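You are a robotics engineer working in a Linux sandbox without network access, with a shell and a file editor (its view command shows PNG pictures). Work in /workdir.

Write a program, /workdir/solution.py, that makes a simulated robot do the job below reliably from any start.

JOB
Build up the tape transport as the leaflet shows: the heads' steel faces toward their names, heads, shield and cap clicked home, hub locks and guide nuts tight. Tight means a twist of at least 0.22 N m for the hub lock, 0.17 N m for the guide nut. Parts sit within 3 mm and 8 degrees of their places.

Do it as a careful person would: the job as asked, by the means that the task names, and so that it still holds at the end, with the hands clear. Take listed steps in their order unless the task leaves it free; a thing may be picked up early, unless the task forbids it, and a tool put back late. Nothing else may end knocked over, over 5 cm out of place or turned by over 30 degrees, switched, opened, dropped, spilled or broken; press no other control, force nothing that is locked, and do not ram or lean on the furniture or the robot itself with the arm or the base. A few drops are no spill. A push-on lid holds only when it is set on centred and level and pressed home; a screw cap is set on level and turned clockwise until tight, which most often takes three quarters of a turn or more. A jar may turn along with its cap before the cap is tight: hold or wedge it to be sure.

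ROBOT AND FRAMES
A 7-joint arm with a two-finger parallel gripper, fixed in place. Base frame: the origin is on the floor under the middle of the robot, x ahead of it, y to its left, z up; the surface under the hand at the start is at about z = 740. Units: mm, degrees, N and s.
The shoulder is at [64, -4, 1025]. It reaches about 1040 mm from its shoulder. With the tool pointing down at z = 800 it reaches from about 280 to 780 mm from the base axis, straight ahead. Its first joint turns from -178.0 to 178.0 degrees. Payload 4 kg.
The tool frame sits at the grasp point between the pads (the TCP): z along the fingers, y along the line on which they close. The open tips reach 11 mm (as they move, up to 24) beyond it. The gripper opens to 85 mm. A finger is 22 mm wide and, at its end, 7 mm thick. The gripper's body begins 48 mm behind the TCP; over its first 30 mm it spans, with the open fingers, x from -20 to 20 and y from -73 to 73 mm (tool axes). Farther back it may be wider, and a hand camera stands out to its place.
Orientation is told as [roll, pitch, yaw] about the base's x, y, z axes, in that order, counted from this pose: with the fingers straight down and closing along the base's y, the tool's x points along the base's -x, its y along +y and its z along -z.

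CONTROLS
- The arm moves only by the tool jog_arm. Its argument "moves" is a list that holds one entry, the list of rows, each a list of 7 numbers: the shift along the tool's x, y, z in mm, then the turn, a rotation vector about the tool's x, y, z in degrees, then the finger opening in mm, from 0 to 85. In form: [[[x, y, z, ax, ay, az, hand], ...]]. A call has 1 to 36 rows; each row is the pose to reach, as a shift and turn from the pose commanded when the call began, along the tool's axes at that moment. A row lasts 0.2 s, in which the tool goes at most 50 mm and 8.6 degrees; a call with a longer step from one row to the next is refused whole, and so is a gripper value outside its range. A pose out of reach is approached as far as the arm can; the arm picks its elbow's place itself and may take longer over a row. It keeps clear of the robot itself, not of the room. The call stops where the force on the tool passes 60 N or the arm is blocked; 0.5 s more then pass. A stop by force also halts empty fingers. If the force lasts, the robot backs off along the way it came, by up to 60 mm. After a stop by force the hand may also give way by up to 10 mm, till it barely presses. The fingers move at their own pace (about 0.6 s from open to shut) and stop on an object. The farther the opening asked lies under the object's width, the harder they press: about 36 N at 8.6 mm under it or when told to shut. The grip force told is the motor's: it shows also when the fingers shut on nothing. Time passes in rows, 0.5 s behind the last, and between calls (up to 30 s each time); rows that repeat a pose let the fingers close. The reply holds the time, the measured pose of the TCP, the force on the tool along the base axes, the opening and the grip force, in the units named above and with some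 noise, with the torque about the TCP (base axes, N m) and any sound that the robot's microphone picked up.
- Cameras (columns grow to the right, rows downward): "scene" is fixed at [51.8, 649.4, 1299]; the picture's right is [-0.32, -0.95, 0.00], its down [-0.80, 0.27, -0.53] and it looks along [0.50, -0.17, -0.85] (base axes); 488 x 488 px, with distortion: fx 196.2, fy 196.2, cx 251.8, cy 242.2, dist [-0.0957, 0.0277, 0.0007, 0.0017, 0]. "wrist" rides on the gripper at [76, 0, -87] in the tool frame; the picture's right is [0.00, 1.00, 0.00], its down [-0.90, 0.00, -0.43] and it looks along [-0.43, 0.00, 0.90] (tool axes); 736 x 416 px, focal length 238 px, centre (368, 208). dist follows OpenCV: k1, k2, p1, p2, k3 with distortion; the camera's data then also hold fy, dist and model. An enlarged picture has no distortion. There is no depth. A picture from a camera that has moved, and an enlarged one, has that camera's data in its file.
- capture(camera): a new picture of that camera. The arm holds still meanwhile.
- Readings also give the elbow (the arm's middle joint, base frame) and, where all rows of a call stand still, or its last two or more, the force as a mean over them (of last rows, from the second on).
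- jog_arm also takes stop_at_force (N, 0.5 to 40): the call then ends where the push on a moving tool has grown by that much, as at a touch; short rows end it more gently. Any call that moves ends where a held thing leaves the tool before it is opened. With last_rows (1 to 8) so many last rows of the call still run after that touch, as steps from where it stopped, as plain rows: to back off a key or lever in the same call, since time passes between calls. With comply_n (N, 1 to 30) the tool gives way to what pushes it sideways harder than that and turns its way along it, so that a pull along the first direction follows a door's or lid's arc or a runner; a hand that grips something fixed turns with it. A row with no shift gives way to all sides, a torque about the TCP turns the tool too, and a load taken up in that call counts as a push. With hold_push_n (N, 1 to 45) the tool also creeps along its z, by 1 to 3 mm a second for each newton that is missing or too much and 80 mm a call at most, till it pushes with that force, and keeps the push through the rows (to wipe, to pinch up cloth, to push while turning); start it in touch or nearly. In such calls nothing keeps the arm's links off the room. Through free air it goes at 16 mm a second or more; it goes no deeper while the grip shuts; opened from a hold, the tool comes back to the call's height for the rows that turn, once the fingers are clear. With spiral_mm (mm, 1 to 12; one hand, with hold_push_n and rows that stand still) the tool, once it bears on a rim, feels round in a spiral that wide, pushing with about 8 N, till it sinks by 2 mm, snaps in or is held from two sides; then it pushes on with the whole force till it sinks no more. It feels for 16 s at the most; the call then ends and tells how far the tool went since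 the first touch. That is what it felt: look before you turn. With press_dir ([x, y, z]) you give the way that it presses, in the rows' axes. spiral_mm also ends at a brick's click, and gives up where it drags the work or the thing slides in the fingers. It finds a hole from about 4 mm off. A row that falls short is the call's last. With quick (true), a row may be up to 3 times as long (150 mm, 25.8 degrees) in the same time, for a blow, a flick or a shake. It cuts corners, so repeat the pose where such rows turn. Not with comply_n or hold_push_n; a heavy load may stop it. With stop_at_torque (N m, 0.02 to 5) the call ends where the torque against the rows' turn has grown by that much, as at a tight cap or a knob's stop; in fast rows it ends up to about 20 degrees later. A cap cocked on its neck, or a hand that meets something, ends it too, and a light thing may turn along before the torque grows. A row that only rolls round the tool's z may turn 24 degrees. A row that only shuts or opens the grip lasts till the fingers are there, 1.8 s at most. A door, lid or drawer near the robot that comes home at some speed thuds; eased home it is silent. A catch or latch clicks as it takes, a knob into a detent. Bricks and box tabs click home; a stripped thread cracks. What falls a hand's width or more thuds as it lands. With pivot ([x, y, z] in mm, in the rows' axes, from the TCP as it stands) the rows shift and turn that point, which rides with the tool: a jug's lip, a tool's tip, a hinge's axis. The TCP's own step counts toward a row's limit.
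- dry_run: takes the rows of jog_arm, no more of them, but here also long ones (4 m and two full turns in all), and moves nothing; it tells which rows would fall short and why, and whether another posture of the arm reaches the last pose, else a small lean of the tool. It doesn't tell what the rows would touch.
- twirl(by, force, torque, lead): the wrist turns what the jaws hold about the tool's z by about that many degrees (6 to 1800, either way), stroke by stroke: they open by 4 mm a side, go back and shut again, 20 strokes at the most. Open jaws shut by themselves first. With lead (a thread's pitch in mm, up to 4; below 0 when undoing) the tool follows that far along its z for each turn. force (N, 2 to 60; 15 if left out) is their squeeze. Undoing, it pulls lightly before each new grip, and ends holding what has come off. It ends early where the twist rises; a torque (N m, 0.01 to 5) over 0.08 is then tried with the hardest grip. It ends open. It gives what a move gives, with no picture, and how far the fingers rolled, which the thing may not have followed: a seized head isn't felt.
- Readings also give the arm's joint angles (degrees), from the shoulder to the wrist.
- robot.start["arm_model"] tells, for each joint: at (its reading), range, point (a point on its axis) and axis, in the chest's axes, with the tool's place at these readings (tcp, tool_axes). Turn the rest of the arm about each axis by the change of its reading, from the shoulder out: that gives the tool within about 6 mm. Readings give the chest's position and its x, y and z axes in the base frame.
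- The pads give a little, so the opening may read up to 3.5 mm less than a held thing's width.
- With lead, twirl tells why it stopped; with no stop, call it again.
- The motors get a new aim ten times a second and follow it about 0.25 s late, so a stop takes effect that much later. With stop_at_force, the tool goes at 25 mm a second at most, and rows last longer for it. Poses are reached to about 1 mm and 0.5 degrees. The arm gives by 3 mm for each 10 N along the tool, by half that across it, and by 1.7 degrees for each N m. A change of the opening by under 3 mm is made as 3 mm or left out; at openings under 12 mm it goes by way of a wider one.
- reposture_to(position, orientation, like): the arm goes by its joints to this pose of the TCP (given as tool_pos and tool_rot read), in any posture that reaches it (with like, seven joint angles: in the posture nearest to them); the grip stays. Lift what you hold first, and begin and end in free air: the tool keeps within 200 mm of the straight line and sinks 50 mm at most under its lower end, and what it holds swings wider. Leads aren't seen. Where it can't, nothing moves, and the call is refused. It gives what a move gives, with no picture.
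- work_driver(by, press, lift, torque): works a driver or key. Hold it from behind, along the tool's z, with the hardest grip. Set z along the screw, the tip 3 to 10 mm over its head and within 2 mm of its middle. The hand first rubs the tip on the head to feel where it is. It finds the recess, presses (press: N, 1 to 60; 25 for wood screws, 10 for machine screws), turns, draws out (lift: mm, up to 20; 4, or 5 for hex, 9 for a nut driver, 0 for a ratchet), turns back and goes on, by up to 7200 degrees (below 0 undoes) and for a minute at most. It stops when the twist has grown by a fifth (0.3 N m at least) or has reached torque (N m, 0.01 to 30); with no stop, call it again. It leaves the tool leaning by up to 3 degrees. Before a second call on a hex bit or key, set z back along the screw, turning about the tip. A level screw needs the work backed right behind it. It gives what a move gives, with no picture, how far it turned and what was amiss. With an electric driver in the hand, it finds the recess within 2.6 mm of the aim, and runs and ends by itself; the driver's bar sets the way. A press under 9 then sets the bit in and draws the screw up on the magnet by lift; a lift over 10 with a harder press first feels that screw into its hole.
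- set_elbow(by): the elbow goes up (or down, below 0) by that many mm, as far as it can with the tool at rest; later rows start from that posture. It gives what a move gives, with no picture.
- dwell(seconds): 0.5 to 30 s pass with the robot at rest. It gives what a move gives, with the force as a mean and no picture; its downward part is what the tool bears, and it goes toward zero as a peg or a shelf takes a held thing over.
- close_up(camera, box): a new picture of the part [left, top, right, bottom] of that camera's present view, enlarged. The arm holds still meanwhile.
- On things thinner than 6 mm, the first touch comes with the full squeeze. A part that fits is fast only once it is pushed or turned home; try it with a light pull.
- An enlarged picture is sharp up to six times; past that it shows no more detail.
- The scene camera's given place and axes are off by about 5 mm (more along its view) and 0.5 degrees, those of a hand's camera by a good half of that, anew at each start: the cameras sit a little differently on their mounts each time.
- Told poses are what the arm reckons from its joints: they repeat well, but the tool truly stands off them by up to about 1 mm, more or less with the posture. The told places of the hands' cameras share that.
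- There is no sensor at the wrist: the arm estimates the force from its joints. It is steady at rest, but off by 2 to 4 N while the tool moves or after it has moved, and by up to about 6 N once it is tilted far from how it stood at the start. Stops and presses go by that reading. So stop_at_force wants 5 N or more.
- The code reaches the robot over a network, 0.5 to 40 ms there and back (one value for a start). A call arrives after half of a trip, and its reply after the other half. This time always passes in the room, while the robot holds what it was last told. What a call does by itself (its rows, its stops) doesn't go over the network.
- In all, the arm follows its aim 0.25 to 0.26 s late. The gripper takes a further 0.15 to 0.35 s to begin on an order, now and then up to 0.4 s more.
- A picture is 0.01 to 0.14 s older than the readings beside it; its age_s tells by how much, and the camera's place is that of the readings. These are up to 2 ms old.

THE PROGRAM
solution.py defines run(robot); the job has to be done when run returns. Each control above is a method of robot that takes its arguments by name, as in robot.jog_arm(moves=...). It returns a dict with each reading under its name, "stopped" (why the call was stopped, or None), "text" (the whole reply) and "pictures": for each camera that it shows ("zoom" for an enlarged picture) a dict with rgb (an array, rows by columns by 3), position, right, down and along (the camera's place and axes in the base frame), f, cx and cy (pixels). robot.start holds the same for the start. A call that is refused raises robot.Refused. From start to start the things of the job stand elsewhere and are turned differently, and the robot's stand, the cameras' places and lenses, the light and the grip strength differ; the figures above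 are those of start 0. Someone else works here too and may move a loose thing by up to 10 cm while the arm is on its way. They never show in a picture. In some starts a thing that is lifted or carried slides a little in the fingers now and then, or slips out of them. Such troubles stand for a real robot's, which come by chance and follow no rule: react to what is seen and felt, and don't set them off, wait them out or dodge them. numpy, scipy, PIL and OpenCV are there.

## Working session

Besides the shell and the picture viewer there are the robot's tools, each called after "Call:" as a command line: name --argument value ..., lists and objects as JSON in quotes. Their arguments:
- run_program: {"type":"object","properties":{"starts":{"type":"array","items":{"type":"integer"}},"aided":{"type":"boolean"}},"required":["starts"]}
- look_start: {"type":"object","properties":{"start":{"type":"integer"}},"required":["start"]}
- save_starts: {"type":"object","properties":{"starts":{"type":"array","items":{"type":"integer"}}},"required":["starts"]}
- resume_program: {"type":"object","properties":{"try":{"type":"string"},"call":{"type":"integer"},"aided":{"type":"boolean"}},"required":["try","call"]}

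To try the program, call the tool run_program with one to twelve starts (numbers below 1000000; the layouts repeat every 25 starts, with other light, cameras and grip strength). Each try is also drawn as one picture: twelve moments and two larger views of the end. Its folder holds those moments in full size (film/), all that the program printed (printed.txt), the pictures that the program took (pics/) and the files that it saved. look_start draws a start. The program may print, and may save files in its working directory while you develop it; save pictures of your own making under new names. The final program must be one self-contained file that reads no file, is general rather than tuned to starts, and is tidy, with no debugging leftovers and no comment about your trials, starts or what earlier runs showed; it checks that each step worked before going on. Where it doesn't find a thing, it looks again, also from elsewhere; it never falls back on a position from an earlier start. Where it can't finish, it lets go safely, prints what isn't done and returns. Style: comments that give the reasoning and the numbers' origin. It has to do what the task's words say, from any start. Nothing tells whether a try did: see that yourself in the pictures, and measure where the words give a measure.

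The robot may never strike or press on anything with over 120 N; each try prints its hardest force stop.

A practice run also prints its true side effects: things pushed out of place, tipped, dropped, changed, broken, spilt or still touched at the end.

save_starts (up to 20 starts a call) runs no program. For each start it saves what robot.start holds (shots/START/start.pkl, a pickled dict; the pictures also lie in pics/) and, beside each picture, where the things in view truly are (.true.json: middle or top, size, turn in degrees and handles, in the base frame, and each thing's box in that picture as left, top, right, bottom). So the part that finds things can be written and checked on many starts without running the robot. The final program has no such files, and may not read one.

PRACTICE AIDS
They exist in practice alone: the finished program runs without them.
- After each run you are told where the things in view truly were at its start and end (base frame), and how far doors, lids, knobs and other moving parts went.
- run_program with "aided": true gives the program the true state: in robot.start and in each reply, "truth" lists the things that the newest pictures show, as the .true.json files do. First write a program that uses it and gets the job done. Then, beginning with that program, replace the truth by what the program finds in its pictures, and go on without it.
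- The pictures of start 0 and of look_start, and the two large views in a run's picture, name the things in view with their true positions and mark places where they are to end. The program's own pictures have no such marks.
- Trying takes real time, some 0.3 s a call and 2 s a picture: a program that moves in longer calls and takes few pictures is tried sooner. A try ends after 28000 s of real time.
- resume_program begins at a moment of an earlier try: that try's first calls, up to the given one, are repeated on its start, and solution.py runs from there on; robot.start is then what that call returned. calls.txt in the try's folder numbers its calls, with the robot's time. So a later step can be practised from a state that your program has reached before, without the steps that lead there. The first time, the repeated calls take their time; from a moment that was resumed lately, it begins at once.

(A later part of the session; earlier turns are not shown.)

```bash
cd /workdir; cat dev/p3*.py dev/p4*.py
```

```text
class Shape:
    """A body made of upright cylinders and boxes, with the edges that a camera sees on it.

    rounds: (x, y, radius, z0, z1); boxes: (x0, x1, y0, y1, z0, z1); rings (x, y, radius, z) and
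    panels (x0, x1, y0, y1, z) are outlines drawn on its level faces: holes and printing; curves are
    rows of points on other edges.
    Plain boxes take up room but show no edges. Tints name the colours of the rounds, then the boxes.
    Edge points lie `pitch` apart, but a straight edge has `least` of them, and a ring four times as many.
    """

    def __init__(self, rounds=(), boxes=(), rings=(), panels=(), curves=(), plain=(), tints=(), pitch=2.0, least=3):
        self.rounds = np.array(rounds, float).reshape(-1, 5)
        self.boxes = np.array([*boxes, *plain], float).reshape(-1, 6)
        self.tints = list(tints)
        self.pitch = pitch
        pieces = []

        def ring(x, y, r, z):
            a = np.linspace(0, 2 * np.pi, max(4 * least, round(2 * np.pi * r / pitch)), endpoint=False) + 0.1
            pieces.append(np.c_[x + r * np.cos(a), y + r * np.sin(a), z + 0 * a, -np.sin(a), np.cos(a), 0 * a])

        def line(a, b):
            a, b = np.array(a, float), np.array(b, float)
            n = max(least, round(np.linalg.norm(b - a) / pitch))
            pieces.append(np.c_[a + np.outer((np.arange(n) + 1) / (n + 1), b - a), np.tile(unit(b - a), (n, 1))])

        def panel(x0, x1, y0, y1, z):
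            corners = [(x0, y0, z), (x1, y0, z), (x1, y1, z), (x0, y1, z)]
            for i in range(4):
                line(corners[i - 1], corners[i])

        for x, y, r, z0, z1 in self.rounds:
            ring(x, y, r, z0)
            ring(x, y, r, z1)
        for x0, x1, y0, y1, z0, z1 in boxes:
            panel(x0, x1, y0, y1, z0)
            panel(x0, x1, y0, y1, z1)
            for x, y in itertools.product((x0, x1), (y0, y1)):
                line((x, y, z0), (x, y, z1))
        for item in rings:
            ring(*item)
        for item in panels:
            panel(*item)
        pieces += [np.c_[curve, unit(np.gradient(curve, axis=0))] for curve in curves]
        self.fixed = np.vstack(pieces)
        self.walls = np.array([(x, y, r, z, side) for x, y, r, z0, z1 in self.rounds for side in (-1, 1)
                               for z in np.linspace(z0, z1, max(2, round((z1 - z0) / pitch)) + 2)[1:-1]])
        self.skin = self.patches()
        self.points = np.vstack([self.fixed[::2, :3], self.skin[:, :3]])
        self.middle = (self.points.min(0) + self.points.max(0)) / 2
        self.size = np.linalg.norm(self.points - self.middle, axis=1).max()

    def patches(self):
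        """Small patches of the surface, as rows of place, normal, area and the solid's number."""
        def cells(low, high):
            n = int(np.clip((high - low) / (2.5 * self.pitch), 2, 16))
            return low + (np.arange(n) + 0.5) * (high - low) / n

        rows = []
        for number, (x, y, r, z0, z1) in enumerate(self.rounds):
            around, heights, radii = cells(0, 2 * np.pi * r) / r, cells(z0, z1), cells(0.35 * r, r)
            for c, s in zip(np.cos(around), np.sin(around)):
                rows += [(x + r * c, y + r * s, z, c, s, 0, 2 * np.pi * r * (z1 - z0) / len(around) / len(heights), number)
                         for z in heights]
                rows += [(x + d * c, y + d * s, z, 0, 0, up, 2 * np.pi * d * 0.65 * r / len(around) / len(radii), number)
                         for d in radii for z, up in ((z0, -1), (z1, 1))]
        for number, box in enumerate(self.boxes, len(self.rounds)):
            spans = box.reshape(3, 2)
            for axis, side in itertools.product(range(3), (0, 1)):
                places = list(itertools.product(*(spans[i, side:side + 1] if i == axis else cells(*spans[i])
                                                  for i in range(3))))
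                area = np.prod(np.delete(np.diff(spans), axis)) / len(places)
                rows += [(*p, *np.eye(3)[axis] * (2 * side - 1), area, number) for p in places]
        rows = np.array(rows)
        return rows[self.distance(rows[:, :3] + 0.2 * rows[:, 3:6]) > 0]

    def distance(self, points):
        """How far points (in the body's frame) lie outside the body; below 0 inside."""
        x, y, z = np.moveaxis(points, -1, 0)
        gaps = [(np.maximum(x0 - x, x - x1), np.maximum(y0 - y, y - y1), np.maximum(z0 - z, z - z1))
                for x0, x1, y0, y1, z0, z1 in self.boxes]
        gaps += [(np.hypot(x - cx, y - cy) - r, np.maximum(z0 - z, z - z1)) for cx, cy, r, z0, z1 in self.rounds]
        return np.min([np.sqrt(sum(np.maximum(g, 0) ** 2 for g in gap)) + np.minimum(np.max(gap, 0), 0)
                       for gap in gaps], 0)

    def entry(self, points, way, shrink=0.0):
        """At what share of `way` rays from the points enter the body (its own frame); inf for a miss."""
        way = np.where(np.abs(way) < 1e-9, 1e-9, way)
        spans = []
        for box in self.boxes:
            a, b = (box[0::2] + shrink - points) / way, (box[1::2] - shrink - points) / way
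            spans.append((np.minimum(a, b).max(-1), np.maximum(a, b).min(-1)))
        flat = (way[..., :2] ** 2).sum(-1)
        for x, y, r, z0, z1 in self.rounds:
            off = points[..., :2] - (x, y)
            mid = -(off * way[..., :2]).sum(-1) / flat
            half = np.sqrt(np.maximum(mid ** 2 - ((off ** 2).sum(-1) - (r - shrink) ** 2) / flat, 0))
            a, b = (z0 + shrink - points[..., 2]) / way[..., 2], (z1 - shrink - points[..., 2]) / way[..., 2]
            spans.append((np.maximum(mid - half, np.minimum(a, b)), np.minimum(mid + half, np.maximum(a, b))))
        return np.min([np.where((enter < leave) & (leave > 0), enter, np.inf) for enter, leave in spans], 0)

    def hides(self, points, eye):
        """Whether the body stands between each point and the eye (both in its own frame)."""
        return self.entry(points, eye - points, shrink=0.1) < 1

    def edges(self, eyes, every=1):
        """Edge points, their directions and whether they show, for eyes (n, 3) in the body's frame."""
        items = np.broadcast_to(self.fixed, (len(eyes),) + self.fixed.shape)
        if len(self.walls):
            x, y, r, z, side = self.walls.T
            dx, dy = eyes[:, :1] - x, eyes[:, 1:2] - y
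            a = np.arctan2(dy, dx) + side * np.arccos(np.minimum(r / np.maximum(np.hypot(dx, dy), 1e-6), 1))
            sides = np.stack([x + r * np.cos(a), y + r * np.sin(a), z + 0 * a, 0 * a, 0 * a, 1 + 0 * a], -1)
            items = np.concatenate([items, sides], 1)
        points, directions = items[:, ::every, :3], items[:, ::every, 3:]
        sight = unit(eyes[:, None] - points)
        end_on = np.abs((sight * directions).sum(-1)) > 0.96
        return points, directions, ~self.hides(points, eyes[:, None]) & ~end_on

    def faces(self, eyes):
        """How large each patch of the skin looks from each eye (n, 3); 0 where it is hidden."""
        points, normals = self.skin[:, :3], self.skin[:, 3:6]
        facing = np.maximum((unit(eyes[:, None] - points) * normals).sum(-1), 0)
        return facing * self.skin[:, 6] * ~self.hides(points, eyes[:, None])


def sample(image, pixels):
    flat = np.ascontiguousarray(pixels, np.float32).reshape(-1, pixels.shape[-2], 2)
    out = cv2.remap(image, flat, None, cv2.INTER_LINEAR, borderMode=cv2.BORDER_REPLICATE)
    return out.reshape(pixels.shape[:-1] + image.shape[2:])


def match_edges(shape, pose, view, reach, covers=()):
    """Looks up to `reach` mm to both sides of each of the model's edges for the picture's edge.

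    Returns the points (base frame), their normals in the picture, the offsets found (px), the
    clearness of each (0 to 1), the scale (px per mm) and the points' numbers in the model.
    """
    eye = view.pose[:3, 3]
    points, directions, shown = (a[0] for a in shape.edges(apply(inv(pose), eye[None])))
    points, directions = apply(pose, points), directions @ pose[:3, :3].T
    pixels = view.project(points)
    depth = (points - eye) @ view.pose[:3, 2]
    shown = shown.copy()
    shown[shown] = view.sees(points[shown], covers)
    index = np.flatnonzero(shown)
    if not len(index):
        return None
    points, pixels, scale = points[index], pixels[index], view.f / depth[index]
    along = unit(view.project(points + 0.1 * directions[index]) - pixels)
    normal = along[:, ::-1] * (1, -1)
    span = np.maximum(reach * scale, 1.5)
    n = int(min(span.max(), 40) * 2) + 2
    steps = np.arange(-n, n + 1) * 0.5
    gx, gy, noise = view.gradients()
    energy = 0
    for slide in (-1.5, 0.0, 1.5):
        spots = (pixels + slide * along)[:, None] + steps[:, None] * normal[:, None]
        energy = energy + np.stack([sample(gx, spots), sample(gy, spots)], -1) / 3
    across = np.linalg.norm((energy * normal[:, None, None]).sum(-1), axis=-1)
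    lengthwise = np.linalg.norm((energy * along[:, None, None]).sum(-1), axis=-1)
    left, mid, right = across[:, :-2], across[:, 1:-1], across[:, 2:]
    strength = np.maximum(mid - 1.5 * lengthwise[:, 1:-1] - noise, 0) * ((mid >= left) & (mid > right))
    clear = strength / (strength + 2 * noise)
    near = np.exp(-(steps[1:-1] / span[:, None]) ** 2) * (np.abs(steps[1:-1]) <= span[:, None])
    pick = (np.arange(len(index)), np.argmax(clear * strength ** 0.25 * near, 1))
    bend = np.minimum(left[pick] - 2 * mid[pick] + right[pick], -1e-6)
    offset = steps[1:-1][pick[1]] + 0.25 * np.clip((left[pick] - right[pick]) / bend, -1, 1)
    return points, normal, offset, clear[pick] * (near[pick] > 0), scale, index


def pixel_jacobian(view, points, normal, about):
    """How far each point moves along its normal (px) for a twist of the points about a frame."""
    local = apply(inv(view.pose), points)
    z = local[:, 2:]
    pull = view.f / z * np.c_[normal, -(normal * local[:, :2]).sum(1, keepdims=True) / z]
    pull = pull @ view.pose[:3, :3].T @ about[:3, :3]
    return np.c_[pull, np.cross(apply(inv(about), points), pull)]


def edge_weights(offset, clear, scale, reach):
    width = np.maximum(0.5 * reach * scale, 0.7)
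    return clear ** 2 / (1 + (offset / width) ** 2) ** 2 / (0.3 + 0.1 * scale) ** 2


def fit_pose(shape, pose, views, reaches=(3, 2, 1.2, 0.8, 0.5), covers=(), anchor=None):
    """Moves the model until its edges lie on those of the pictures.

    anchor = (pose, frame, spreads): what is known beforehand, as six spreads (mm, radians) along
    and about that frame's axes.
    """
    for reach in np.repeat(reaches, 2):
        H, g = np.diag([0.3] * 3 + [60.0] * 3), np.zeros(6)
        for view in views:
            found = match_edges(shape, pose, view, reach, covers)
            if found is not None:
                points, normal, offset, clear, scale, _ = found
                J = pixel_jacobian(view, points, normal, pose)
                weight = edge_weights(offset, clear, scale, reach)
                H += J.T @ (J * weight[:, None])
                g += J.T @ (weight * offset)
        if anchor is not None:
            known, axes, spreads = anchor
            turned = Rotation.from_matrix(known[:3, :3] @ pose[:3, :3].T).as_rotvec()
            A = np.kron(np.eye(2), axes[:3, :3].T @ pose[:3, :3]) / np.array(spreads)[:, None]
            miss = np.r_[(known[:3, 3] - pose[:3, 3]) @ axes[:3, :3], turned @ axes[:3, :3]] / spreads
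            H += A.T @ A
            g += A.T @ miss
        pose = pose @ twist(np.linalg.solve(H, g))
    return pose


def edge_support(shape, pose, views, covers=(), slack=0.6, least=0.15):
    """How well the pictures bear out the model's edges, from 0 to 1.

    The worst direction counts half, so that one long straight edge doesn't pass for a thing.
    """
    scores, counts = [], []
    for view in views:
        found = match_edges(shape, pose, view, 1.5 * slack, covers)
        if found is not None:
            _, normal, offset, clear, scale, _ = found
            marks = clear * np.exp(-(offset / np.maximum(slack * scale, 1.0)) ** 2)
            facing = (normal @ np.array([heading(a)[:2] for a in range(0, 180, 30)]).T) ** 2
            scores.append((marks.mean() + (marks @ facing / (facing.sum(0) + 0.5)).min()) / 2)
            counts.append(len(marks))
    return np.average(scores, weights=counts) if sum(counts) > least * len(shape.fixed) else 0.0


def fit_mount(shape, pose, views, mount, reaches, height=None):
    """Finds how the camera sits on its mount, together with the pose of the body that all views show.

    Each view may be off a little by itself, as the arm truly stands up to 1 mm from where it reckons.
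    Views from above tell little of the camera's place along its axis; the body's `height` settles that.
    """
    slack = np.zeros((len(views), 6))
    firmness = np.tile(30 / np.repeat([0.3, 0.001], 3) ** 2, len(views))
    for reach in np.repeat(reaches, 2):
        H = np.diag(np.r_[np.tile([0.3] * 3 + [60.0] * 3, 2), firmness])
        g = np.r_[np.zeros(12), -firmness * slack.ravel()]
        if height is not None:
            H[2, 2] += 1500
            g[2] += 1500 * (height - pose[2, 3])
        for i, view in enumerate(views):
            view.pose = view.told @ twist(slack[i]) @ mount
            found = match_edges(shape, pose, view, reach)
            if found is not None:
                points, normal, offset, clear, scale, _ = found
                camera = -pixel_jacobian(view, points, normal, view.pose)
                J = np.zeros((len(points), len(g)))
                J[:, np.r_[:12, 12 + 6 * i:18 + 6 * i]] = np.c_[pixel_jacobian(view, points, normal, pose), camera, camera]
                weight = edge_weights(offset, clear, scale, reach)
                H += J.T @ (J * weight[:, None])
                g += J.T @ (weight * offset)
        step = np.linalg.solve(H, g).reshape(-1, 6)
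        pose, mount, slack = pose @ twist(step[0]), mount @ twist(step[1]), slack + step[2:]
    return pose, mount


# All sizes were measured with the wrist camera. Outlines lie a little inside the chamfered edges.
TABLE_TOP, MAT_TOP, DECK_TOP = 740.0, 748.0, 788.3
TABLE_FRONT = -200         # the table's near edge, from the middle of the mat

# The deck's frame lies on its top, x along the long side, the heads' names toward -y.
SPINDLES = [(-100, 66), (100, 66)]
GUIDES = [(-148, -50), (148, -50)]
SOCKETS = [(-52, -30), (-10, -30), (32, -30)]
SHIELD_POSTS = [(-80, -30), (60, -30)]
PIN = (82, -94)
SLOTS = [(-60, 0), (0, 0), (60, 0)]


class Kind:
    """A sort of thing: its shape and colour, the attitudes that the search tries, and how it is held.

    grips: (frame, half width, half height, thickness) of each pair of faces that the pads may
    close on, along the frame's y; on a round part the pads touch along a line, which has no width.
    alike: the turns that leave it looking the same.
    """

    def __init__(self, name, shape, attitudes=(), tint=None, grips=(), alike=(np.eye(4),)):
        self.name, self.shape, self.attitudes, self.tint = name, shape, np.array(attitudes), tint
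        self.grips, self.alike = grips, np.array(alike)
        self.round = not len(shape.boxes)
        self.sure = 0.38 if shape.size > 35 else 0.58 if self.round else 0.48      # scores that look-alikes stay under


def leanings(tilts):
    """Rotations that lean the upright by these angles, in directions about 14 degrees apart."""
    return [turn(heading(way), tilt) for tilt in tilts
            for way in np.linspace(0, 360, max(1, round(26 * math.sin(math.radians(tilt)))), endpoint=False)]


def spun(rests, step, around=360):
    return [turn(UP, yaw) @ rest for rest in rests for yaw in np.arange(0, around, step)]


def turned(name, tint, steps, tilts, band, thickness, bores, pitch=1.5, blind=False):
    """A round part from its steps (radius, top), starting at z = 0; the pads hold it on a band (from, to)."""
    feet = [0] + [top for _, top in steps]
    shape = Shape([(0, 0, r, foot, top) for (r, top), foot in zip(steps, feet)], tints=[tint] * len(steps),
                  rings=[(0, 0, r, z) for r in bores for z in ([0] if blind else [0, feet[-1]])], pitch=pitch,
                  least=12 if blind else 3)
    alike = frame(spins(UP, np.arange(0, 360, 15)))
    if len(steps) == 1 and not blind:
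        alike = [*alike, *(frame(turn(X, 180), feet[-1] * UP) @ alike)]
    grips = [(shift(z=np.mean(band)), 0, np.ptp(band) / 2, thickness)]
    if len(steps) == 1:
        grips.append((frame(turn(X, 90), (0, 0, feet[-1] / 2)), 6, 6, feet[-1]))
    return Kind(name, shape, leanings(tilts), tint, grips, alike)


def head(name, tint):
    """A head's frame lies under its body, in the middle of the peg; the steel face looks along -y.

    That face mirrors the mat and shows no clear edges, so it is mostly the peg that tells the attitude.
    """
    shape = Shape(boxes=[(-9.7, 9.7, -6.9, 10.7, 0.3, 21.6), (-5.6, 5.6, -3.15, 3.15, -6.8, 0.3)],
                  curves=[[heading(a) * (9.8, -5.8, 0) + (0, -7, z) for a in range(12, 180, 12)] for z in (0.3, 21.6)],
                  plain=[(-8.4, 8.4, -10.2, -6.9, 0.5, 21.4), (-4.5, 4.5, -12.6, -10.2, 0.5, 21.4)],
                  tints=[tint, "brass"], pitch=1.8, least=10)
    rests = [turn(axis, 90) for axis in (X, -X, Y, -Y)] + [turn(X, 180), np.eye(3)]
    tipped = [turn(heading(way), tilt) @ rest for rest in rests for tilt, step in ((18, 90), (36, 90))
              for way in range(0, 360, step)] + [turn(heading(way), 26) @ rest for rest in rests for way in range(45, 360, 90)]
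    grips = [(frame(turn(UP, yaw), (0, -1, 11)), 4, 11, 24) for yaw in (0, 180)]
    grips += [(frame(turn(UP, yaw), (0, 1, 11)), 8, 11, 20) for yaw in (90, 270)]
    grips += [(frame(turn(X, roll), (0, 0, 7.4)), 6, 4, 29) for roll in (90, 270)]
    return Kind(name, shape, spun(rests, 10) + spun(tipped, 20), tint, grips)


DECK = Kind("deck", Shape(
    rounds=[(*p, *size) for p in SPINDLES for size in ((10.3, 0, 3), (3.9, 3, 51.2))]
    + [(*p, *size) for p in GUIDES for size in ((7.9, 0, 4), (2.9, 4, 47.3))]
    + [(*p, *size) for p in SHIELD_POSTS for size in ((5, 0, 35.4), (3, 35.4, 43.3))]
    + [(82, -68, 7.6, 0, 4), (82, -68, 3.9, 4, 27.5), (*PIN, 2.9, 5, 30.3)],
    boxes=[(-179.2, 179.2, -124.2, 124.2, -4, 0), (-68, 48, -44, -16, 0, 8), (29.7, 90.3, -101.3, -86.7, 0, 5)],
    plain=[(-179.2, 179.2, -124.2, 124.2, -40, -4)], rings=[(*p, 49.3, 0) for p in SPINDLES],
    panels=[(x - 6.55, x + 6.55, y - 4.15, y + 4.15, 8) for x, y in SOCKETS]
    + [(x - 19.15, x + 19.15, -68.4, -56.1, 0) for x, _ in SOCKETS],
    tints=[None] * 15 + ["bright", "black"], pitch=3), spun([np.eye(3)], 3), "bright")
RACK = Kind("rack", Shape(boxes=[(-85, 85, -18, 18, 0, 10)], tints=["wood"],
                          panels=[(x - 6.6, x + 6.6, -4.15, 4.15, 10) for x, _ in SLOTS]), spun([np.eye(3)], 3, 180), "wood")
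MAT = Kind("mat", Shape(boxes=[(-439.5, 439.5, -159.5, 159.5, -8, 0)], pitch=8))
LEAFLET = Kind("leaflet", Shape(boxes=[(-220, 220, -5, 300, -30, 7)], pitch=12))
LEAFLET_SLOPE = 62

ANY_TILT = (0, 13, 26, 39, 55, 72, 90)
REEL = turned("reel table", "steel", [(44.5, 6), (15.4, 20)], (0, 6, 12, 24), (6.5, 20), 32, [4.8], pitch=2)
ADAPTOR = turned("hub adaptor", "black", [(37.8, 8), (24.8, 30)], (0, 8, 16, 28, 40), (10, 30), 50, [4.7], pitch=2)
LOCK = turned("hub lock", "orange", [(16, 16)], ANY_TILT, (2, 16), 32, [4.4])
FLANGE = turned("guide flange", "steel", [(15.6, 8)], ANY_TILT, (0, 8), 32, [3.9])
SLEEVE = turned("guide sleeve", "pale", [(10.4, 15.6)], ANY_TILT, (0.5, 15.6), 21, [3.5])
NUT = turned("guide nut", "brass", [(12.1, 13)], ANY_TILT, (1.5, 13), 24.5, [3.8])
ROLLER = turned("pinch roller", "black", [(18, 15.4)], ANY_TILT, (1, 15.4), 36, [3.5, 7.6])
CAP = turned("cap", "red", [(10.9, 11.8)], ANY_TILT + (108, 125, 141, 160, 180), (0.5, 11.8), 22, [3.6], blind=True)
SHIELD = Kind("shield", Shape(boxes=[(-80, 80, -16.9, 16.9, 0.2, 11.8)], tints=["blue"],
                              rings=[(x, 0, 3.6, z) for x in (-70, 70) for z in (0.2, 11.8)]),
              spun([turn(X, roll) for roll in (0, -15, 15, -30, 30, 90)], 3, 180), "blue",
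              [(shift(z=6), 9, 6, 34)], frame(spins(UP, [0, 180])))
ERASE, RECORD, PLAY = head("erase head", "black"), head("record head", "red"), head("play head", "green")
STOCK = {RACK: 1, SHIELD: 1, REEL: 2, ADAPTOR: 2, ROLLER: 1, LOCK: 2, NUT: 2, SLEEVE: 2, FLANGE: 4, CAP: 1, RECORD: 1,
         PLAY: 1, ERASE: 1}


def reach_of(width):
    """How far the fingertips stand beyond the TCP; they swing on links of 57 mm."""
    return 24 - 57.15 * (0.996 - math.sqrt(1 - ((width / 2 - 5.2) / 57.15) ** 2))


def hand_boxes(width):
    """The two fingers from tip to knuckle, then palm, body, camera, its housings and the wrist."""
    w, tip = width / 2, reach_of(width)
    finger = [(11, w, w + 7.5, tip - 14, tip), (11, w, w + 10, tip - 26, tip - 14), (11, w, w + 15, tip - 38, tip - 26),
              (19.5, min(w, 12), w + 32, -78, tip - 38)]
    return [(-x, x, *sorted((s * y0, s * y1)), z0, z1) for x, y0, y1, z0, z1 in finger for s in (-1, 1)] + [
        (-20, 20, -40, 40, -78, -48), (-40, 40, -43, 43, -142, -78), (40, 104, -22, 22, -125, -78),
        (-75, 90, -48, 48, -195, -140), (-48, 48, -48, 48, -355, -195)]


@functools.lru_cache(None)
def hand_shape(width):
    return Shape(boxes=hand_boxes(width)[:10], pitch=40)


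@functools.lru_cache(None)
def hand_points(width):
    """Points on the hand, tips first, close enough together that no post fits between them."""
    clouds = []
    for number, box in enumerate(hand_boxes(width)):
        step = 3.7 if number < 4 else 6.5 if number < 11 else 11
        axes = [np.linspace(low, high, math.ceil((high - low) / step) + 1) for low, high in np.reshape(box, (3, 2))]
        points = np.stack(np.meshgrid(*axes), -1).reshape(-1, 3)
        clouds.append(points[((points == box[0::2]) | (points == box[1::2])).any(1)])
    return np.vstack(clouds)


@functools.lru_cache(None)
def grasp_families(kind):
    """All ways to hold a part, as (thickness, tool poses in the part's frame, their costs), best first.

    Within a family the tool leans alike about the closing line, and differs in depth and side shift.
    The more of the held faces lies well within the pads, the lower the cost.
    """
    families = []
    for (faces, half_width, half_height, thickness), lean in itertools.product(kind.grips, np.arange(-180, 180, 7.5)):
        contact = apply(faces, [(x * half_width, 0, z * half_height) for x in (-1, 0, 1) for z in np.linspace(-0.95, 0.95, 20)])
        tip, fingers, found = reach_of(thickness), hand_points(round(thickness + 5))[:450], []
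        for side, depth in itertools.product((0, -3.5, 3.5, -7, 7), np.arange(half_height - 1.6, -5, -1.25)):
            grasp = faces @ frame(turn(Y, lean) @ FLIP) @ shift(x=side, z=depth - tip)
            x, _, z = apply(inv(grasp), contact).T
            share = np.mean(ramp(np.abs(x), 10.5, 8) * ramp(tip - z, 0, 2.5))
            if share > 0.28 and kind.shape.distance(apply(grasp, fingers)).min() > 1.2:
                found.append((-2 * math.log(share) + 0.04 * abs(side), grasp))
        if found:
            costs, grasps = zip(*sorted(found, key=lambda item: item[0]))
            families.append((thickness, np.array(grasps), costs))
    return families


class Seat:
    """Where a part goes on the deck or the rack, and how it is made fast there.

    z is the height of its underside when it is home, mouth that at which it first meets its post
    or socket. A screwed part has a torque to reach and a thread's pitch.
    """

    def __init__(self, kind, xy, z, mouth, click=False, torque=0.0, pitch=0.0, base=DECK, yaw=0):
        self.kind, self.pose, self.depth, self.base = kind, frame(turn(UP, yaw), (*xy, z)), mouth - z, base
        self.click, self.torque, self.pitch = click, torque, pitch


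# The leaflet's steps in their order. The torques asked lie well over those needed (0.22 and 0.17 N m).
STEPS = [
    *(Seat(REEL, xy, 3, 52) for xy in SPINDLES),
    *(Seat(ADAPTOR, xy, 9, 52) for xy in SPINDLES),
    *(Seat(LOCK, xy, 39, 52, torque=0.34, pitch=1.25) for xy in SPINDLES),
    *(Seat(kind, xy, 8, 15, click=True) for kind, xy in zip((ERASE, RECORD, PLAY), SOCKETS)),
    Seat(SHIELD, np.mean(SHIELD_POSTS, 0), 36, 44, click=True),
    *(Seat(FLANGE, xy, 4, 48) for xy in GUIDES),
    *(Seat(SLEEVE, xy, 12, 48) for xy in GUIDES),
    *(Seat(FLANGE, xy, 28, 48) for xy in GUIDES),
    *(Seat(NUT, xy, 36, 48, torque=0.27, pitch=1.0) for xy in GUIDES),
    Seat(ROLLER, PIN, 5, 31),
    Seat(CAP, PIN, 21, 31, click=True),
]
```

```bash
cd /workdir; cat dev/p5*.py dev/p6*.py dev/p7*.py
```

```text
def level_grid(centre, cell, nx, ny=None):
    x, y = np.meshgrid(np.arange(-nx, nx + 1), np.arange(-(ny or nx), (ny or nx) + 1))
    return np.dstack([x, y, 0 * x]) * cell + centre


def edge_field(image):
    """The edges of an image as cosine and sine of twice their direction; faint ones count less."""
    light = np.log(image.astype(np.float32) + 20)
    gx, gy = (cv2.Sobel(light, cv2.CV_32F, *d) / 8 for d in ((1, 0), (0, 1)))
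    a, b = (gy * gy - gx * gx).sum(2), -2 * (gx * gy).sum(2)
    return np.stack([a, b]) / (np.hypot(a, b) + 0.05 ** 2)


def tint_weights(shape, seen):
    """Shares of the skin's patches in the colour score: a small patch of its own colour counts much."""
    solids = shape.skin[:, 7].astype(int)
    weights = {}
    for name in set(shape.tints) - {None}:
        area = seen * np.isin(solids, [i for i, tint in enumerate(shape.tints) if tint == name])
        weights[name] = area / np.sqrt(area.sum(-1, keepdims=True) + 1e-6)
    total = sum(w.sum(-1, keepdims=True) for w in weights.values())
    return {name: w / (total + 1e-6) for name, w in weights.items()}


def guesses(kind, views, spot, span, covers=(), count=6):
    """The poses near a spot on the ground whose outline and colours match the pictures best.

    Each attitude of the model is laid over each picture at every shift; the pictures' scores
    are then added up for each place in space.
    """
    shape, R = kind.shape, kind.attitudes
    cell = max(shape.size / 28, 0.9)
    n, k = math.ceil(span / cell), math.ceil(1.5 * shape.size / cell)
    rise = -((shape.points - shape.middle) @ R[:, 2].T).min(0)
    middles = spot + rise[:, None] * UP
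    centre = spot + rise.mean() * UP
    places = np.array(list(itertools.product(range(-n, n + 1), range(-n, n + 1), np.array([-6, -3, 0, 3, 6]) / cell)))
    margin = n + math.ceil(8 / cell)
    grid = level_grid(centre, cell, k + margin)
    total = np.zeros((len(R), len(places)), np.float32)
    for view in views:
        eye = view.pose[:3, 3]
        seen = view.sees(grid, covers).astype(np.float32)
        if seen[k:-k, k:-k].mean() < 0.3:
            continue

        def flat(points):
            ray = np.einsum("nij,nkj->nki", R, points - shape.middle) + middles[:, None] - eye
            return (eye[:2] + ray[..., :2] * (centre[2] - eye[2]) / ray[..., 2:] - centre[:2]) / cell

        eyes = np.einsum("nij,ni->nj", R, eye - middles) + shape.middle
        points, directions, shown = shape.edges(eyes, every=2)
        at = flat(points)
        dx, dy = np.moveaxis(unit(flat(points + 0.1 * directions) - at), -1, 0)
        share = shown / (shown.sum(1, keepdims=True) + 1e-6)
        layers = [(cv2.GaussianBlur(field * seen, (0, 0), 0.7), at, share * weight) for field, weight in
                  zip(edge_field(view.plan(view.rgb, grid)), (dx * dx - dy * dy, 2 * dx * dy))]
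        at = flat(np.broadcast_to(shape.skin[:, :3], (len(R), len(shape.skin), 3)))
        layers += [(view.plan(view.tint(name), grid) * seen, at, 0.6 * weight)
                   for name, weight in tint_weights(shape, shape.faces(eyes)).items()]
        score = 0
        for image, at, weight in layers:
            rows, items = np.nonzero(weight)
            x, y = np.clip(np.rint(at[rows, items]).astype(int) + k, 0, 2 * k).T
            used, columns = np.unique(y * (2 * k + 1) + x, return_inverse=True)
            windows = np.lib.stride_tricks.sliding_window_view(image, (2 * margin + 1,) * 2)[divmod(used, 2 * k + 1)]
            model = sparse.csr_matrix((weight[rows, items].astype(np.float32), (rows, columns)), (len(R), len(used)))
            score = score + model @ windows.reshape(len(used), (2 * margin + 1) ** 2).astype(np.float32)
        slant = (centre - eye)[:2] / (eye[2] - centre[2])
        x, y = np.clip(np.rint(places[:, :2] + places[:, 2:] * slant).astype(int) + margin, 0, 2 * margin).T
        total += score[:, y * (2 * margin + 1) + x]
    total -= 0.003 * cell * np.abs(places[:, 2])
    best, poses = total.argmax(1), []
    for i in np.argsort(-total.max(1)):
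        pose = frame(R[i], middles[i] + places[best[i]] * cell - R[i] @ shape.middle)
        if all((angle(pose[:3, 2], other[:3, 2]) if kind.round else apart(pose, other)[1]) > 22 for other in poses):
            poses.append(pose)
            if len(poses) == count:
                break
    return poses


def spill(kind, pose, view):
    """How much of the thing's colour lies 4 mm outside its outline, where there should be none."""
    if kind.tint in ("steel", "pale", "green"):       # the table's and the mat's own colours
        return 0.0
    middle = apply(pose, kind.shape.middle)
    centre, ways = view.project(middle), np.array([heading(a)[:2] for a in range(0, 360, 15)])
    support = ((view.project(apply(pose, kind.shape.points)) - centre) @ ways.T).max(0)
    support += 4 * view.f / np.linalg.norm(middle - view.pose[:3, 3])
    radii = (support / np.maximum(ways @ ways.T, 1e-3)).min(1)
    return sample(view.tint(kind.tint), (centre + radii[:, None] * ways)[None]).mean()


def judge(kind, pose, views, covers=()):
    """How well the pictures bear out a pose, from 0 to 1: its edges, and less so its colours."""
    shape = kind.shape
    edges = edge_support(shape, pose, views, covers, slack=max(0.7, shape.size / 120))
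    points, fits, areas = apply(pose, shape.skin[:, :3]), [], []
    for view in views:
        seen = shape.faces(apply(inv(pose), view.pose[None, :3, 3]))[0] * view.sees(points, covers)
        pixels = view.project(points)[None]
        fit = sum(weight @ sample(view.tint(name), pixels)[0] for name, weight in tint_weights(shape, seen).items())
        fits.append(min(1.0, fit / 0.8) * ramp(spill(kind, pose, view), 0.8, 0.3))
        areas.append(seen.sum())
    return edges * (0.25 + 0.75 * np.average(fits, weights=areas)) if sum(areas) else 0.0


def settle(shape, pose, views, covers=(), reach=None):
    """Fits a guess. One picture alone hardly tells the height, which is then kept as it is."""
    reach = reach or max(2.0, shape.size / 22)
    middle = apply(pose, shape.middle)[None]
    spread = 2.0 if sum(view.sees(middle, covers)[0] for view in views) > 1 else 0.1
    return fit_pose(shape, pose, views, np.geomspace(reach, 0.7, 4), covers, (pose, np.eye(4), (9, 9, spread, 1, 1, 1)))


def identify(kind, views, spot, span=12, covers=(), count=6):
    """The best pose of a thing near a spot on the ground, as (score, pose)."""
    views = [view for view in views if view.sees(level_grid(spot, kind.shape.size / 2, 1), covers).any()]
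    poses = [settle(kind.shape, pose, views, covers) for pose in guesses(kind, views, spot, span, covers, count)]
    return max(((judge(kind, pose, views, covers), pose) for pose in poses), key=lambda found: found[0])


class Chart:
    """Pictures laid onto a level grid, to find the spots where a kind of thing may lie."""

    CELL = 2.0

    def __init__(self, views, grid, allowed):
        self.views, self.grid = views, grid
        self.fields = [edge_field(view.plan(view.rgb, grid)) for view in views]
        self.seen, self.known = [view.sees(grid) & allowed for view in views], 0

    def spots(self, kind, count, covers):
        """Blobs of the thing's colour and size, with circles of its radius or with edges of all directions."""
        for view, seen in zip(self.views, self.seen):
            seen[seen] = view.sees(self.grid[seen], covers[self.known:])
        self.known = len(covers)
        shape = kind.shape
        radius = (shape.rounds[0, 2] if kind.round else 0.5 * shape.size) / self.CELL
        x, y = np.meshgrid(*[np.arange(-math.ceil(radius) - 4, math.ceil(radius) + 5)] * 2)
        ring = np.exp(-((np.hypot(x, y) - radius) / 1.2) ** 2)
        ring = ring / ring.sum() * -np.exp(2j * np.arctan2(y, x))
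        score = np.zeros(self.grid.shape[:2], np.float32)
        for view, seen, field in zip(self.views, self.seen, self.fields):
            seen = cv2.erode(seen.astype(np.float32), np.ones((3, 3)))
            tint = view.plan(view.tint(kind.tint), self.grid) * seen
            inner = cv2.GaussianBlur(tint, (0, 0), 0.6 * radius)
            found = inner - cv2.GaussianBlur(tint, (0, 0), 1.5 * radius) / (cv2.GaussianBlur(seen, (0, 0), 1.5 * radius) + 0.01)
            if kind.round:
                circle = cv2.filter2D(field[0] * seen, -1, ring.real) + cv2.filter2D(field[1] * seen, -1, ring.imag)
                found = 0.5 * found + circle * ramp(inner, 0, 0.5)
            elif shape.size < 30:
                a, b, busy = (cv2.GaussianBlur(layer * seen, (0, 0), radius) for layer in (*field, np.hypot(*field)))
                found = 0.5 * np.maximum(found, 0) + 2 * (busy - np.hypot(a, b)) * ramp(inner, 0, 0.4)
            score += cv2.GaussianBlur(cv2.dilate(np.maximum(found * seen, 0) ** 2, np.ones((5, 5))), (0, 0), 2)
        score /= np.maximum(cv2.GaussianBlur(np.sum(self.seen, 0, np.float32), (0, 0), 3), 1)
        spots = []
        while len(spots) < count and score.max() > 0.06 ** 2:
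            row, column = np.unravel_index(score.argmax(), score.shape)
            spots.append(self.grid[row, column])
            cv2.circle(score, (int(column), int(row)), int(1.3 * radius) + 5, 0, -1)
        return spots


def find_mat(view):
    """The mat's pose from the scene picture: a green oblong with no green around its two ends."""
    cell = 8.0
    x, y, _ = np.abs(np.moveaxis(level_grid(0, cell, 61, 26), -1, 0))
    inner = (x < MAT.shape.boxes[0, 1]) & (y < MAT.shape.boxes[0, 3])
    wings, border = inner & (x > 190), ~inner & (x > 190)        # the deck hides the middle
    kernel = (wings / wings.sum() - border / border.sum()).astype(np.float32)
    found = []
    for yaw in np.arange(-180, 0, 1.5):
        plane = frame(turn(UP, yaw), (0, 0, MAT_TOP))
        grid = apply(plane, level_grid(550 * Y, cell, 112, 68))
        image, seen = view.plan(view.rgb, grid), view.sees(grid)
        if seen.any():
            light = np.log(image.astype(np.float32) + 20)
            green = np.minimum(light[..., 1] - light[..., 0], light[..., 1] - light[..., 2])
            green = ramp(green - np.median(green[seen & (image.max(2) > 60)]), 0, 0.15) * seen
            score = cv2.filter2D(green, -1, kernel, borderType=cv2.BORDER_CONSTANT)
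            found.append((score.max(), frame(plane[:3, :3], grid.reshape(-1, 3)[score.argmax()])))
    return max(found, key=lambda item: item[0])[1]


def find_leaflet(views, mat, covers):
    """The leaflet stands behind the mat; its foot is a bright edge as long as the sheet is wide."""
    cell, found = 2.0, []
    for yaw in np.arange(-30, 30.5, 1.0):
        plane = mat @ frame(turn(UP, yaw), (0, 280, TABLE_TOP - MAT_TOP))
        grid = apply(plane, level_grid(0, cell, 200, 65))
        behind = apply(inv(mat), grid)[..., 1] > MAT.shape.boxes[0, 3] + 10
        total = weight = 0
        for view in views:
            light = np.log(view.plan(view.rgb, grid).mean(2) + 20)
            seen = view.sees(grid, covers) & behind
            total += np.clip(np.roll(light, -2, 0) - np.roll(light, 2, 0), 0, 0.12) * seen
            weight += seen
        score = cv2.blur(total / np.maximum(weight, 1), (round(420 / cell), 1))[2:-2]
        found.append((score.max(), frame(plane[:3, :3], grid[2:-2].reshape(-1, 3)[score.argmax()])))
    return max(found, key=lambda item: item[0])[1] @ frame(turn(X, LEAFLET_SLOPE))


class Thing:
    """A thing whose pose is known. `seat` is set once it has been fitted to the deck."""

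    def __init__(self, kind, pose, score=1.0):
        self.kind, self.shape, self.pose, self.score = kind, kind.shape, pose, score
        self.seat = self.cached = None

    @property
    def middle(self):
        return apply(self.pose, self.shape.middle)

    def heights(self):
        """The corner (x, y) and the heights of its top on a 1 mm grid."""
        if self.cached is None or np.abs(self.cached[0] - self.pose)[:3].max() > 1e-3:
            points = apply(self.pose, self.shape.points)
            low, high = np.floor(points.min(0) - 4).astype(int), np.ceil(points.max(0) + 4).astype(int)
            above = np.stack(np.mgrid[low[0]:high[0], low[1]:high[1], high[2]:high[2] + 1], -1)[:, :, 0]
            depth = self.shape.entry(apply(inv(self.pose), above), -self.pose[2, :3])
            self.cached = self.pose, low[:2], (high[2] - depth).astype(np.float32)
        return self.cached[1:]


class Relief:
    """The height of all that stands on the table, widened by a margin; the hand has to stay above it."""

    CORNER = np.array([-700, -1300])

    def __init__(self, things, margin=2):
        self.top = np.full((2100, 2600), TABLE_TOP, np.float32)
        for thing in things:
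            corner, heights = thing.heights()
            x, y = corner - self.CORNER
            patch = self.top[x:x + heights.shape[0], y:y + heights.shape[1]]
            np.maximum(patch, heights, out=patch)
        self.top = cv2.dilate(self.top, cv2.getStructuringElement(cv2.MORPH_ELLIPSE, (2 * margin + 1,) * 2))

    def height(self, points):
        x, y = np.moveaxis(np.rint(points[..., :2] - self.CORNER).astype(int), -1, 0)
        return self.top[x.clip(0, self.top.shape[0] - 1), y.clip(0, self.top.shape[1] - 1)]

    def clears(self, poses, points, gap):
        """For each pose, whether all points that ride with it lie at least `gap` above the relief."""
        left = np.arange(len(poses))
        for chunk in np.split(points, [150, 600]):
            placed = chunk @ poses[left, :3, :3].transpose(0, 2, 1) + poses[left, None, :3, 3]
            left = left[(placed[..., 2] - self.height(placed) >= gap).all(1)]
        return np.isin(np.arange(len(poses)), left)


def outward(point):
    return unit(np.asarray(point) * (1, 1, 0))


def hanging(ahead, lean=0.0, roll=0.0):
    """Tool axes with the fingers down and the camera on the side `ahead`, leaning that way and rolled."""
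    return turn(np.cross(ahead, UP), lean) @ np.c_[ahead, np.cross(ahead, UP), -UP] @ turn(UP, roll)


class Bench:
    """The arm, its camera and what is known of the things on the table."""

    def __init__(self, robot):
        self.robot, self.arm = robot, Arm(robot)
        self.lens = View(robot.start["pictures"]["wrist"])
        self.camera = inv(self.arm.pose) @ self.lens.told          # its told place in the tool frame
        self.mount, self.white = np.eye(4), np.ones(3)
        self.things = []
        self.held = self.hold = None                               # the thing in the hand, and its pose there
        self.deck = self.mat = self.leaflet = None

    def relief(self, without=None, margin=2):
        return Relief([thing for thing in self.things if thing is not without and thing is not self.held], margin)

    def covers(self, without=None):
        return [(thing.shape, thing.pose) for thing in self.things
                if thing not in (without, self.held, self.mat)]

    def outline(self, opening):
        """Points on the hand at this opening, or on the hand and what it holds."""
        if self.held:
            return np.vstack([apply(self.hold, self.held.shape.points[::4]), hand_points(round(self.arm.width))])
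        return hand_points(round(opening))

    def travel(self, T, opening=None):
        """Goes to a pose by the lowest way that keeps the hand and what it holds clear of everything."""
        arm = self.arm
        opening = arm.opening if opening is None else min(opening, 85.0)
        points, relief = self.outline(max(arm.width, opening)), self.relief(margin=10)
        for rise, drop in sorted(itertools.product((0, 30, 70, 120, 200), repeat=2), key=sum):
            up, over, down = arm.route(T, rise, drop)
            if relief.clears(np.array([up[-1], *over[::6], down[0]]), points, 14).all():
                break
        if np.abs(arm.kin.joints(arm.pose[None])[0] - arm.reply["joint angles"]).max() > 60:
            self.untangle()
            return self.travel(T, opening)
        if not arm.follow(paced(up + over + down) + [T], opening):
            if arm.reply["stopped"]:
                raise Setback("the hand met something on its way")
            self.untangle()
            up, over, down = arm.route(T, 0, 120)
            if not arm.follow(paced(up + over + down) + [T], opening):
                raise Setback("a pose was out of reach")
        arm.lift_elbow()

    def untangle(self):
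        """High above the table, brings the arm back to its usual posture."""
        arm = self.arm
        arm.move(arm.raised(arm.aim, max(1020 - arm.aim[2, 3], 1)))
        ahead = outward(arm.aim[:3, 3])
        arm.reposture(frame(hanging(ahead), 500 * ahead + 1050 * UP))

    def picture(self, point=None, half=None):
        """A picture from the wrist: the whole view, or enlarged to `half` mm to each side of a point."""
        if point is None:
            shot = self.robot.capture(camera="wrist")["pictures"]["wrist"]
        else:
            local = apply(inv(self.arm.pose @ self.camera @ self.mount), point)
            size = np.array(self.lens.rgb.shape[1::-1])
            side = size / size[0] * np.clip(half * self.lens.f / max(local[2], 1), size[0] / 12, size[0] / 2)
            middle = np.clip(local[:2] / max(local[2], 1) * self.lens.f + self.lens.centre, side, size - side)
            box = [round(v) for v in (*(middle - side), *(middle + side))]
            shot = self.robot.close_up(camera="wrist", box=box)["pictures"]["zoom"]
        view = View(shot, self.mount, self.white)
        self.arm.pose = view.told @ inv(self.camera)
        view.covers = [(hand_shape(round(self.arm.width)), self.arm.pose)]
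        if self.held:
            view.covers.append((self.held.shape, self.arm.pose @ self.hold))
        return view

    def stance(self, R, point, distance):
        """The tool pose with axes R that has a point straight ahead of the camera."""
        return frame(R, point - R @ apply(self.camera, distance * UP))

    def overview(self, mat):
        """Pictures of the whole work area from 42 cm above it, at twice the camera's plain scale."""
        views = []
        for x, y, lean in ((-340, -70, 8), (-340, 60, 21), (0, 60, 21), (0, -70, 8), (360, -70, 8), (360, 60, 21)):
            R = hanging(mat[:3, 1], lean)
            eye = apply(mat, (x, y, 420))
            self.travel(frame(R, eye - R @ self.camera[:3, 3]), 85)
            ahead = self.arm.pose @ self.camera
            views.append(self.picture(apply(ahead, (0.1 * x, -120, 420)), 325))
            if (x, y) == (0, 60):
                wide = self.picture()
        return views, wide

    def survey(self):
        """Finds the fixed things, and with the deck as a target, how the camera sits on the hand."""
        mat = find_mat(View(self.robot.start["pictures"]["scene"]))
        views, wide = self.overview(mat)
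        table = apply(mat, [(x, y, TABLE_TOP - MAT_TOP) for x in (*range(-560, -460, 10), *range(460, 560, 10))
                            for y in range(-120, 200, 10)]).reshape(20, -1, 3)
        greys = np.vstack([view.plan(view.rgb, table)[view.sees(table)] for view in views]) + 1.0
        self.white = np.median(greys / greys.mean(1, keepdims=True), 0)
        for view in views:
            view.white = self.white
        score, deck = identify(DECK, views, mat[:3, 3], 120, count=3)
        if score < 0.3:
            raise Setback("the deck was not found")
        self.deck, self.mat = Thing(DECK, deck), Thing(MAT, mat)
        self.leaflet = Thing(LEAFLET, find_leaflet([wide], mat, [(DECK.shape, deck)]))
        self.things = [self.mat, self.deck, self.leaflet]
        close = []
        for lean, roll, distance in ((0, 140, 300), (25, 60, 220), (-12, 0, 240), (25, -60, 220), (0, -140, 300), (0, -70, 200)):
            self.travel(self.stance(hanging(outward(deck[:3, 3]), lean, roll), deck[:3, 3], distance))
            close.append(self.picture(deck[:3, 3], 200))
        deck, mount = fit_mount(DECK.shape, deck, views + close, self.mount, (8, 6, 4, 3, 2, 1.2))
        height = DECK_TOP - (MAT_TOP - TABLE_TOP) / 2 * (angle(deck[:3, 2], UP) > 0.7)      # tilted: two feet off the mat
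        self.deck.pose, self.mount = fit_mount(DECK.shape, deck, views + close, mount, (1.2, 0.8, 0.5), height)
        for view in views:
            view.pose = view.told @ self.mount
        self.mat.pose = fit_pose(MAT.shape, mat, views, (24, 16, 10, 6, 4, 2, 1.5), self.covers(),
                                 (mat, mat, (30, 30, 0.01, 1e-5, 1e-5, 0.1)))
        DEBUG('survey', self, views, close, wide)
        return views

    def ground(self, points):
        """The points, set down on the deck, the mat or the table."""
        z = np.full(points.shape[:-1], TABLE_TOP)
        for thing in (self.mat, self.deck):
            local = apply(inv(thing.pose), np.concatenate([points[..., :2], z[..., None]], -1))
            z = np.where((np.abs(local[..., :2]) < thing.shape.boxes[0, [1, 3]]).all(-1), z - local[..., 2], z)
        return np.concatenate([points[..., :2], z[..., None]], -1)

    def rested(self, shape, pose):
        """A pose freed of the small errors in lean and height that the pictures leave."""
        flat = unit(np.where(np.abs(pose[2, :3]) < 0.07, 0, pose[2, :3]))
        R = swing(pose[:3, :3] @ flat, UP) @ pose[:3, :3]
        pose = frame(R, apply(pose, shape.middle) - R @ shape.middle)
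        points = apply(pose, shape.points)
        gap = (points[:, 2] - self.ground(points)[:, 2]).min() - 0.2
        return shift(z=-gap) @ pose if gap < 4 else pose

    def overlaps(self, kind, pose, without=None):
        """Whether a thing in this pose would share room with a known one."""
        def sunk(shape, T, other, U):
            return (other.distance(apply(inv(U) @ T, shape.skin[:, :3])) < -1.0).mean() > 0.12

        for shape, T in self.covers(without):
            if np.linalg.norm(T[:3, 3] - pose[:3, 3]) < 2 * (shape.size + kind.shape.size):
                if sunk(kind.shape, pose, shape, T) or sunk(shape, T, kind.shape, pose):
                    return True
        posts = np.c_[DECK.shape.rounds[:, :2], DECK.shape.rounds[:, 3] + 3]
        return kind.shape.distance(apply(inv(pose) @ self.deck.pose, posts)).min() < -2

    def lacking(self, kind):
        return STOCK[kind] - sum(thing.kind is kind for thing in self.things)

    def take_stock(self, views):
        """Looks in these pictures for the things whose places are not known: large ones first, and on the deck last."""
        grid = self.ground(apply(self.mat.pose, level_grid((10, 50, 0), Chart.CELL, 290, 126)))
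        doubtful = []
        for on_deck in (False, True):
            if not any(map(self.lacking, STOCK)):
                return
            chart = Chart(views, grid + 8 * UP, (grid[..., 2] > MAT_TOP + 10) == on_deck)
            for kind in filter(self.lacking, STOCK):
                for spot in chart.spots(kind, self.lacking(kind) + 5, self.covers()):
                    score, pose = identify(kind, views, self.ground(spot), max(12, 0.3 * kind.shape.size), self.covers(), 3)
                    DEBUG('cand', kind, (score, pose))
                    thing = Thing(kind, self.rested(kind.shape, pose), score)
                    if apply(inv(self.mat.pose), thing.middle)[1] < TABLE_FRONT or self.overlaps(kind, pose):
                        continue
                    (self.things if score > kind.sure else doubtful).append(thing)
                    if not self.lacking(kind):
                        break
        for thing in sorted(doubtful, key=lambda thing: thing.kind.sure - thing.score):
            if thing.score > 0.5 * thing.kind.sure and self.lacking(thing.kind) and not self.overlaps(thing.kind, thing.pose):
                self.things.append(thing)
```

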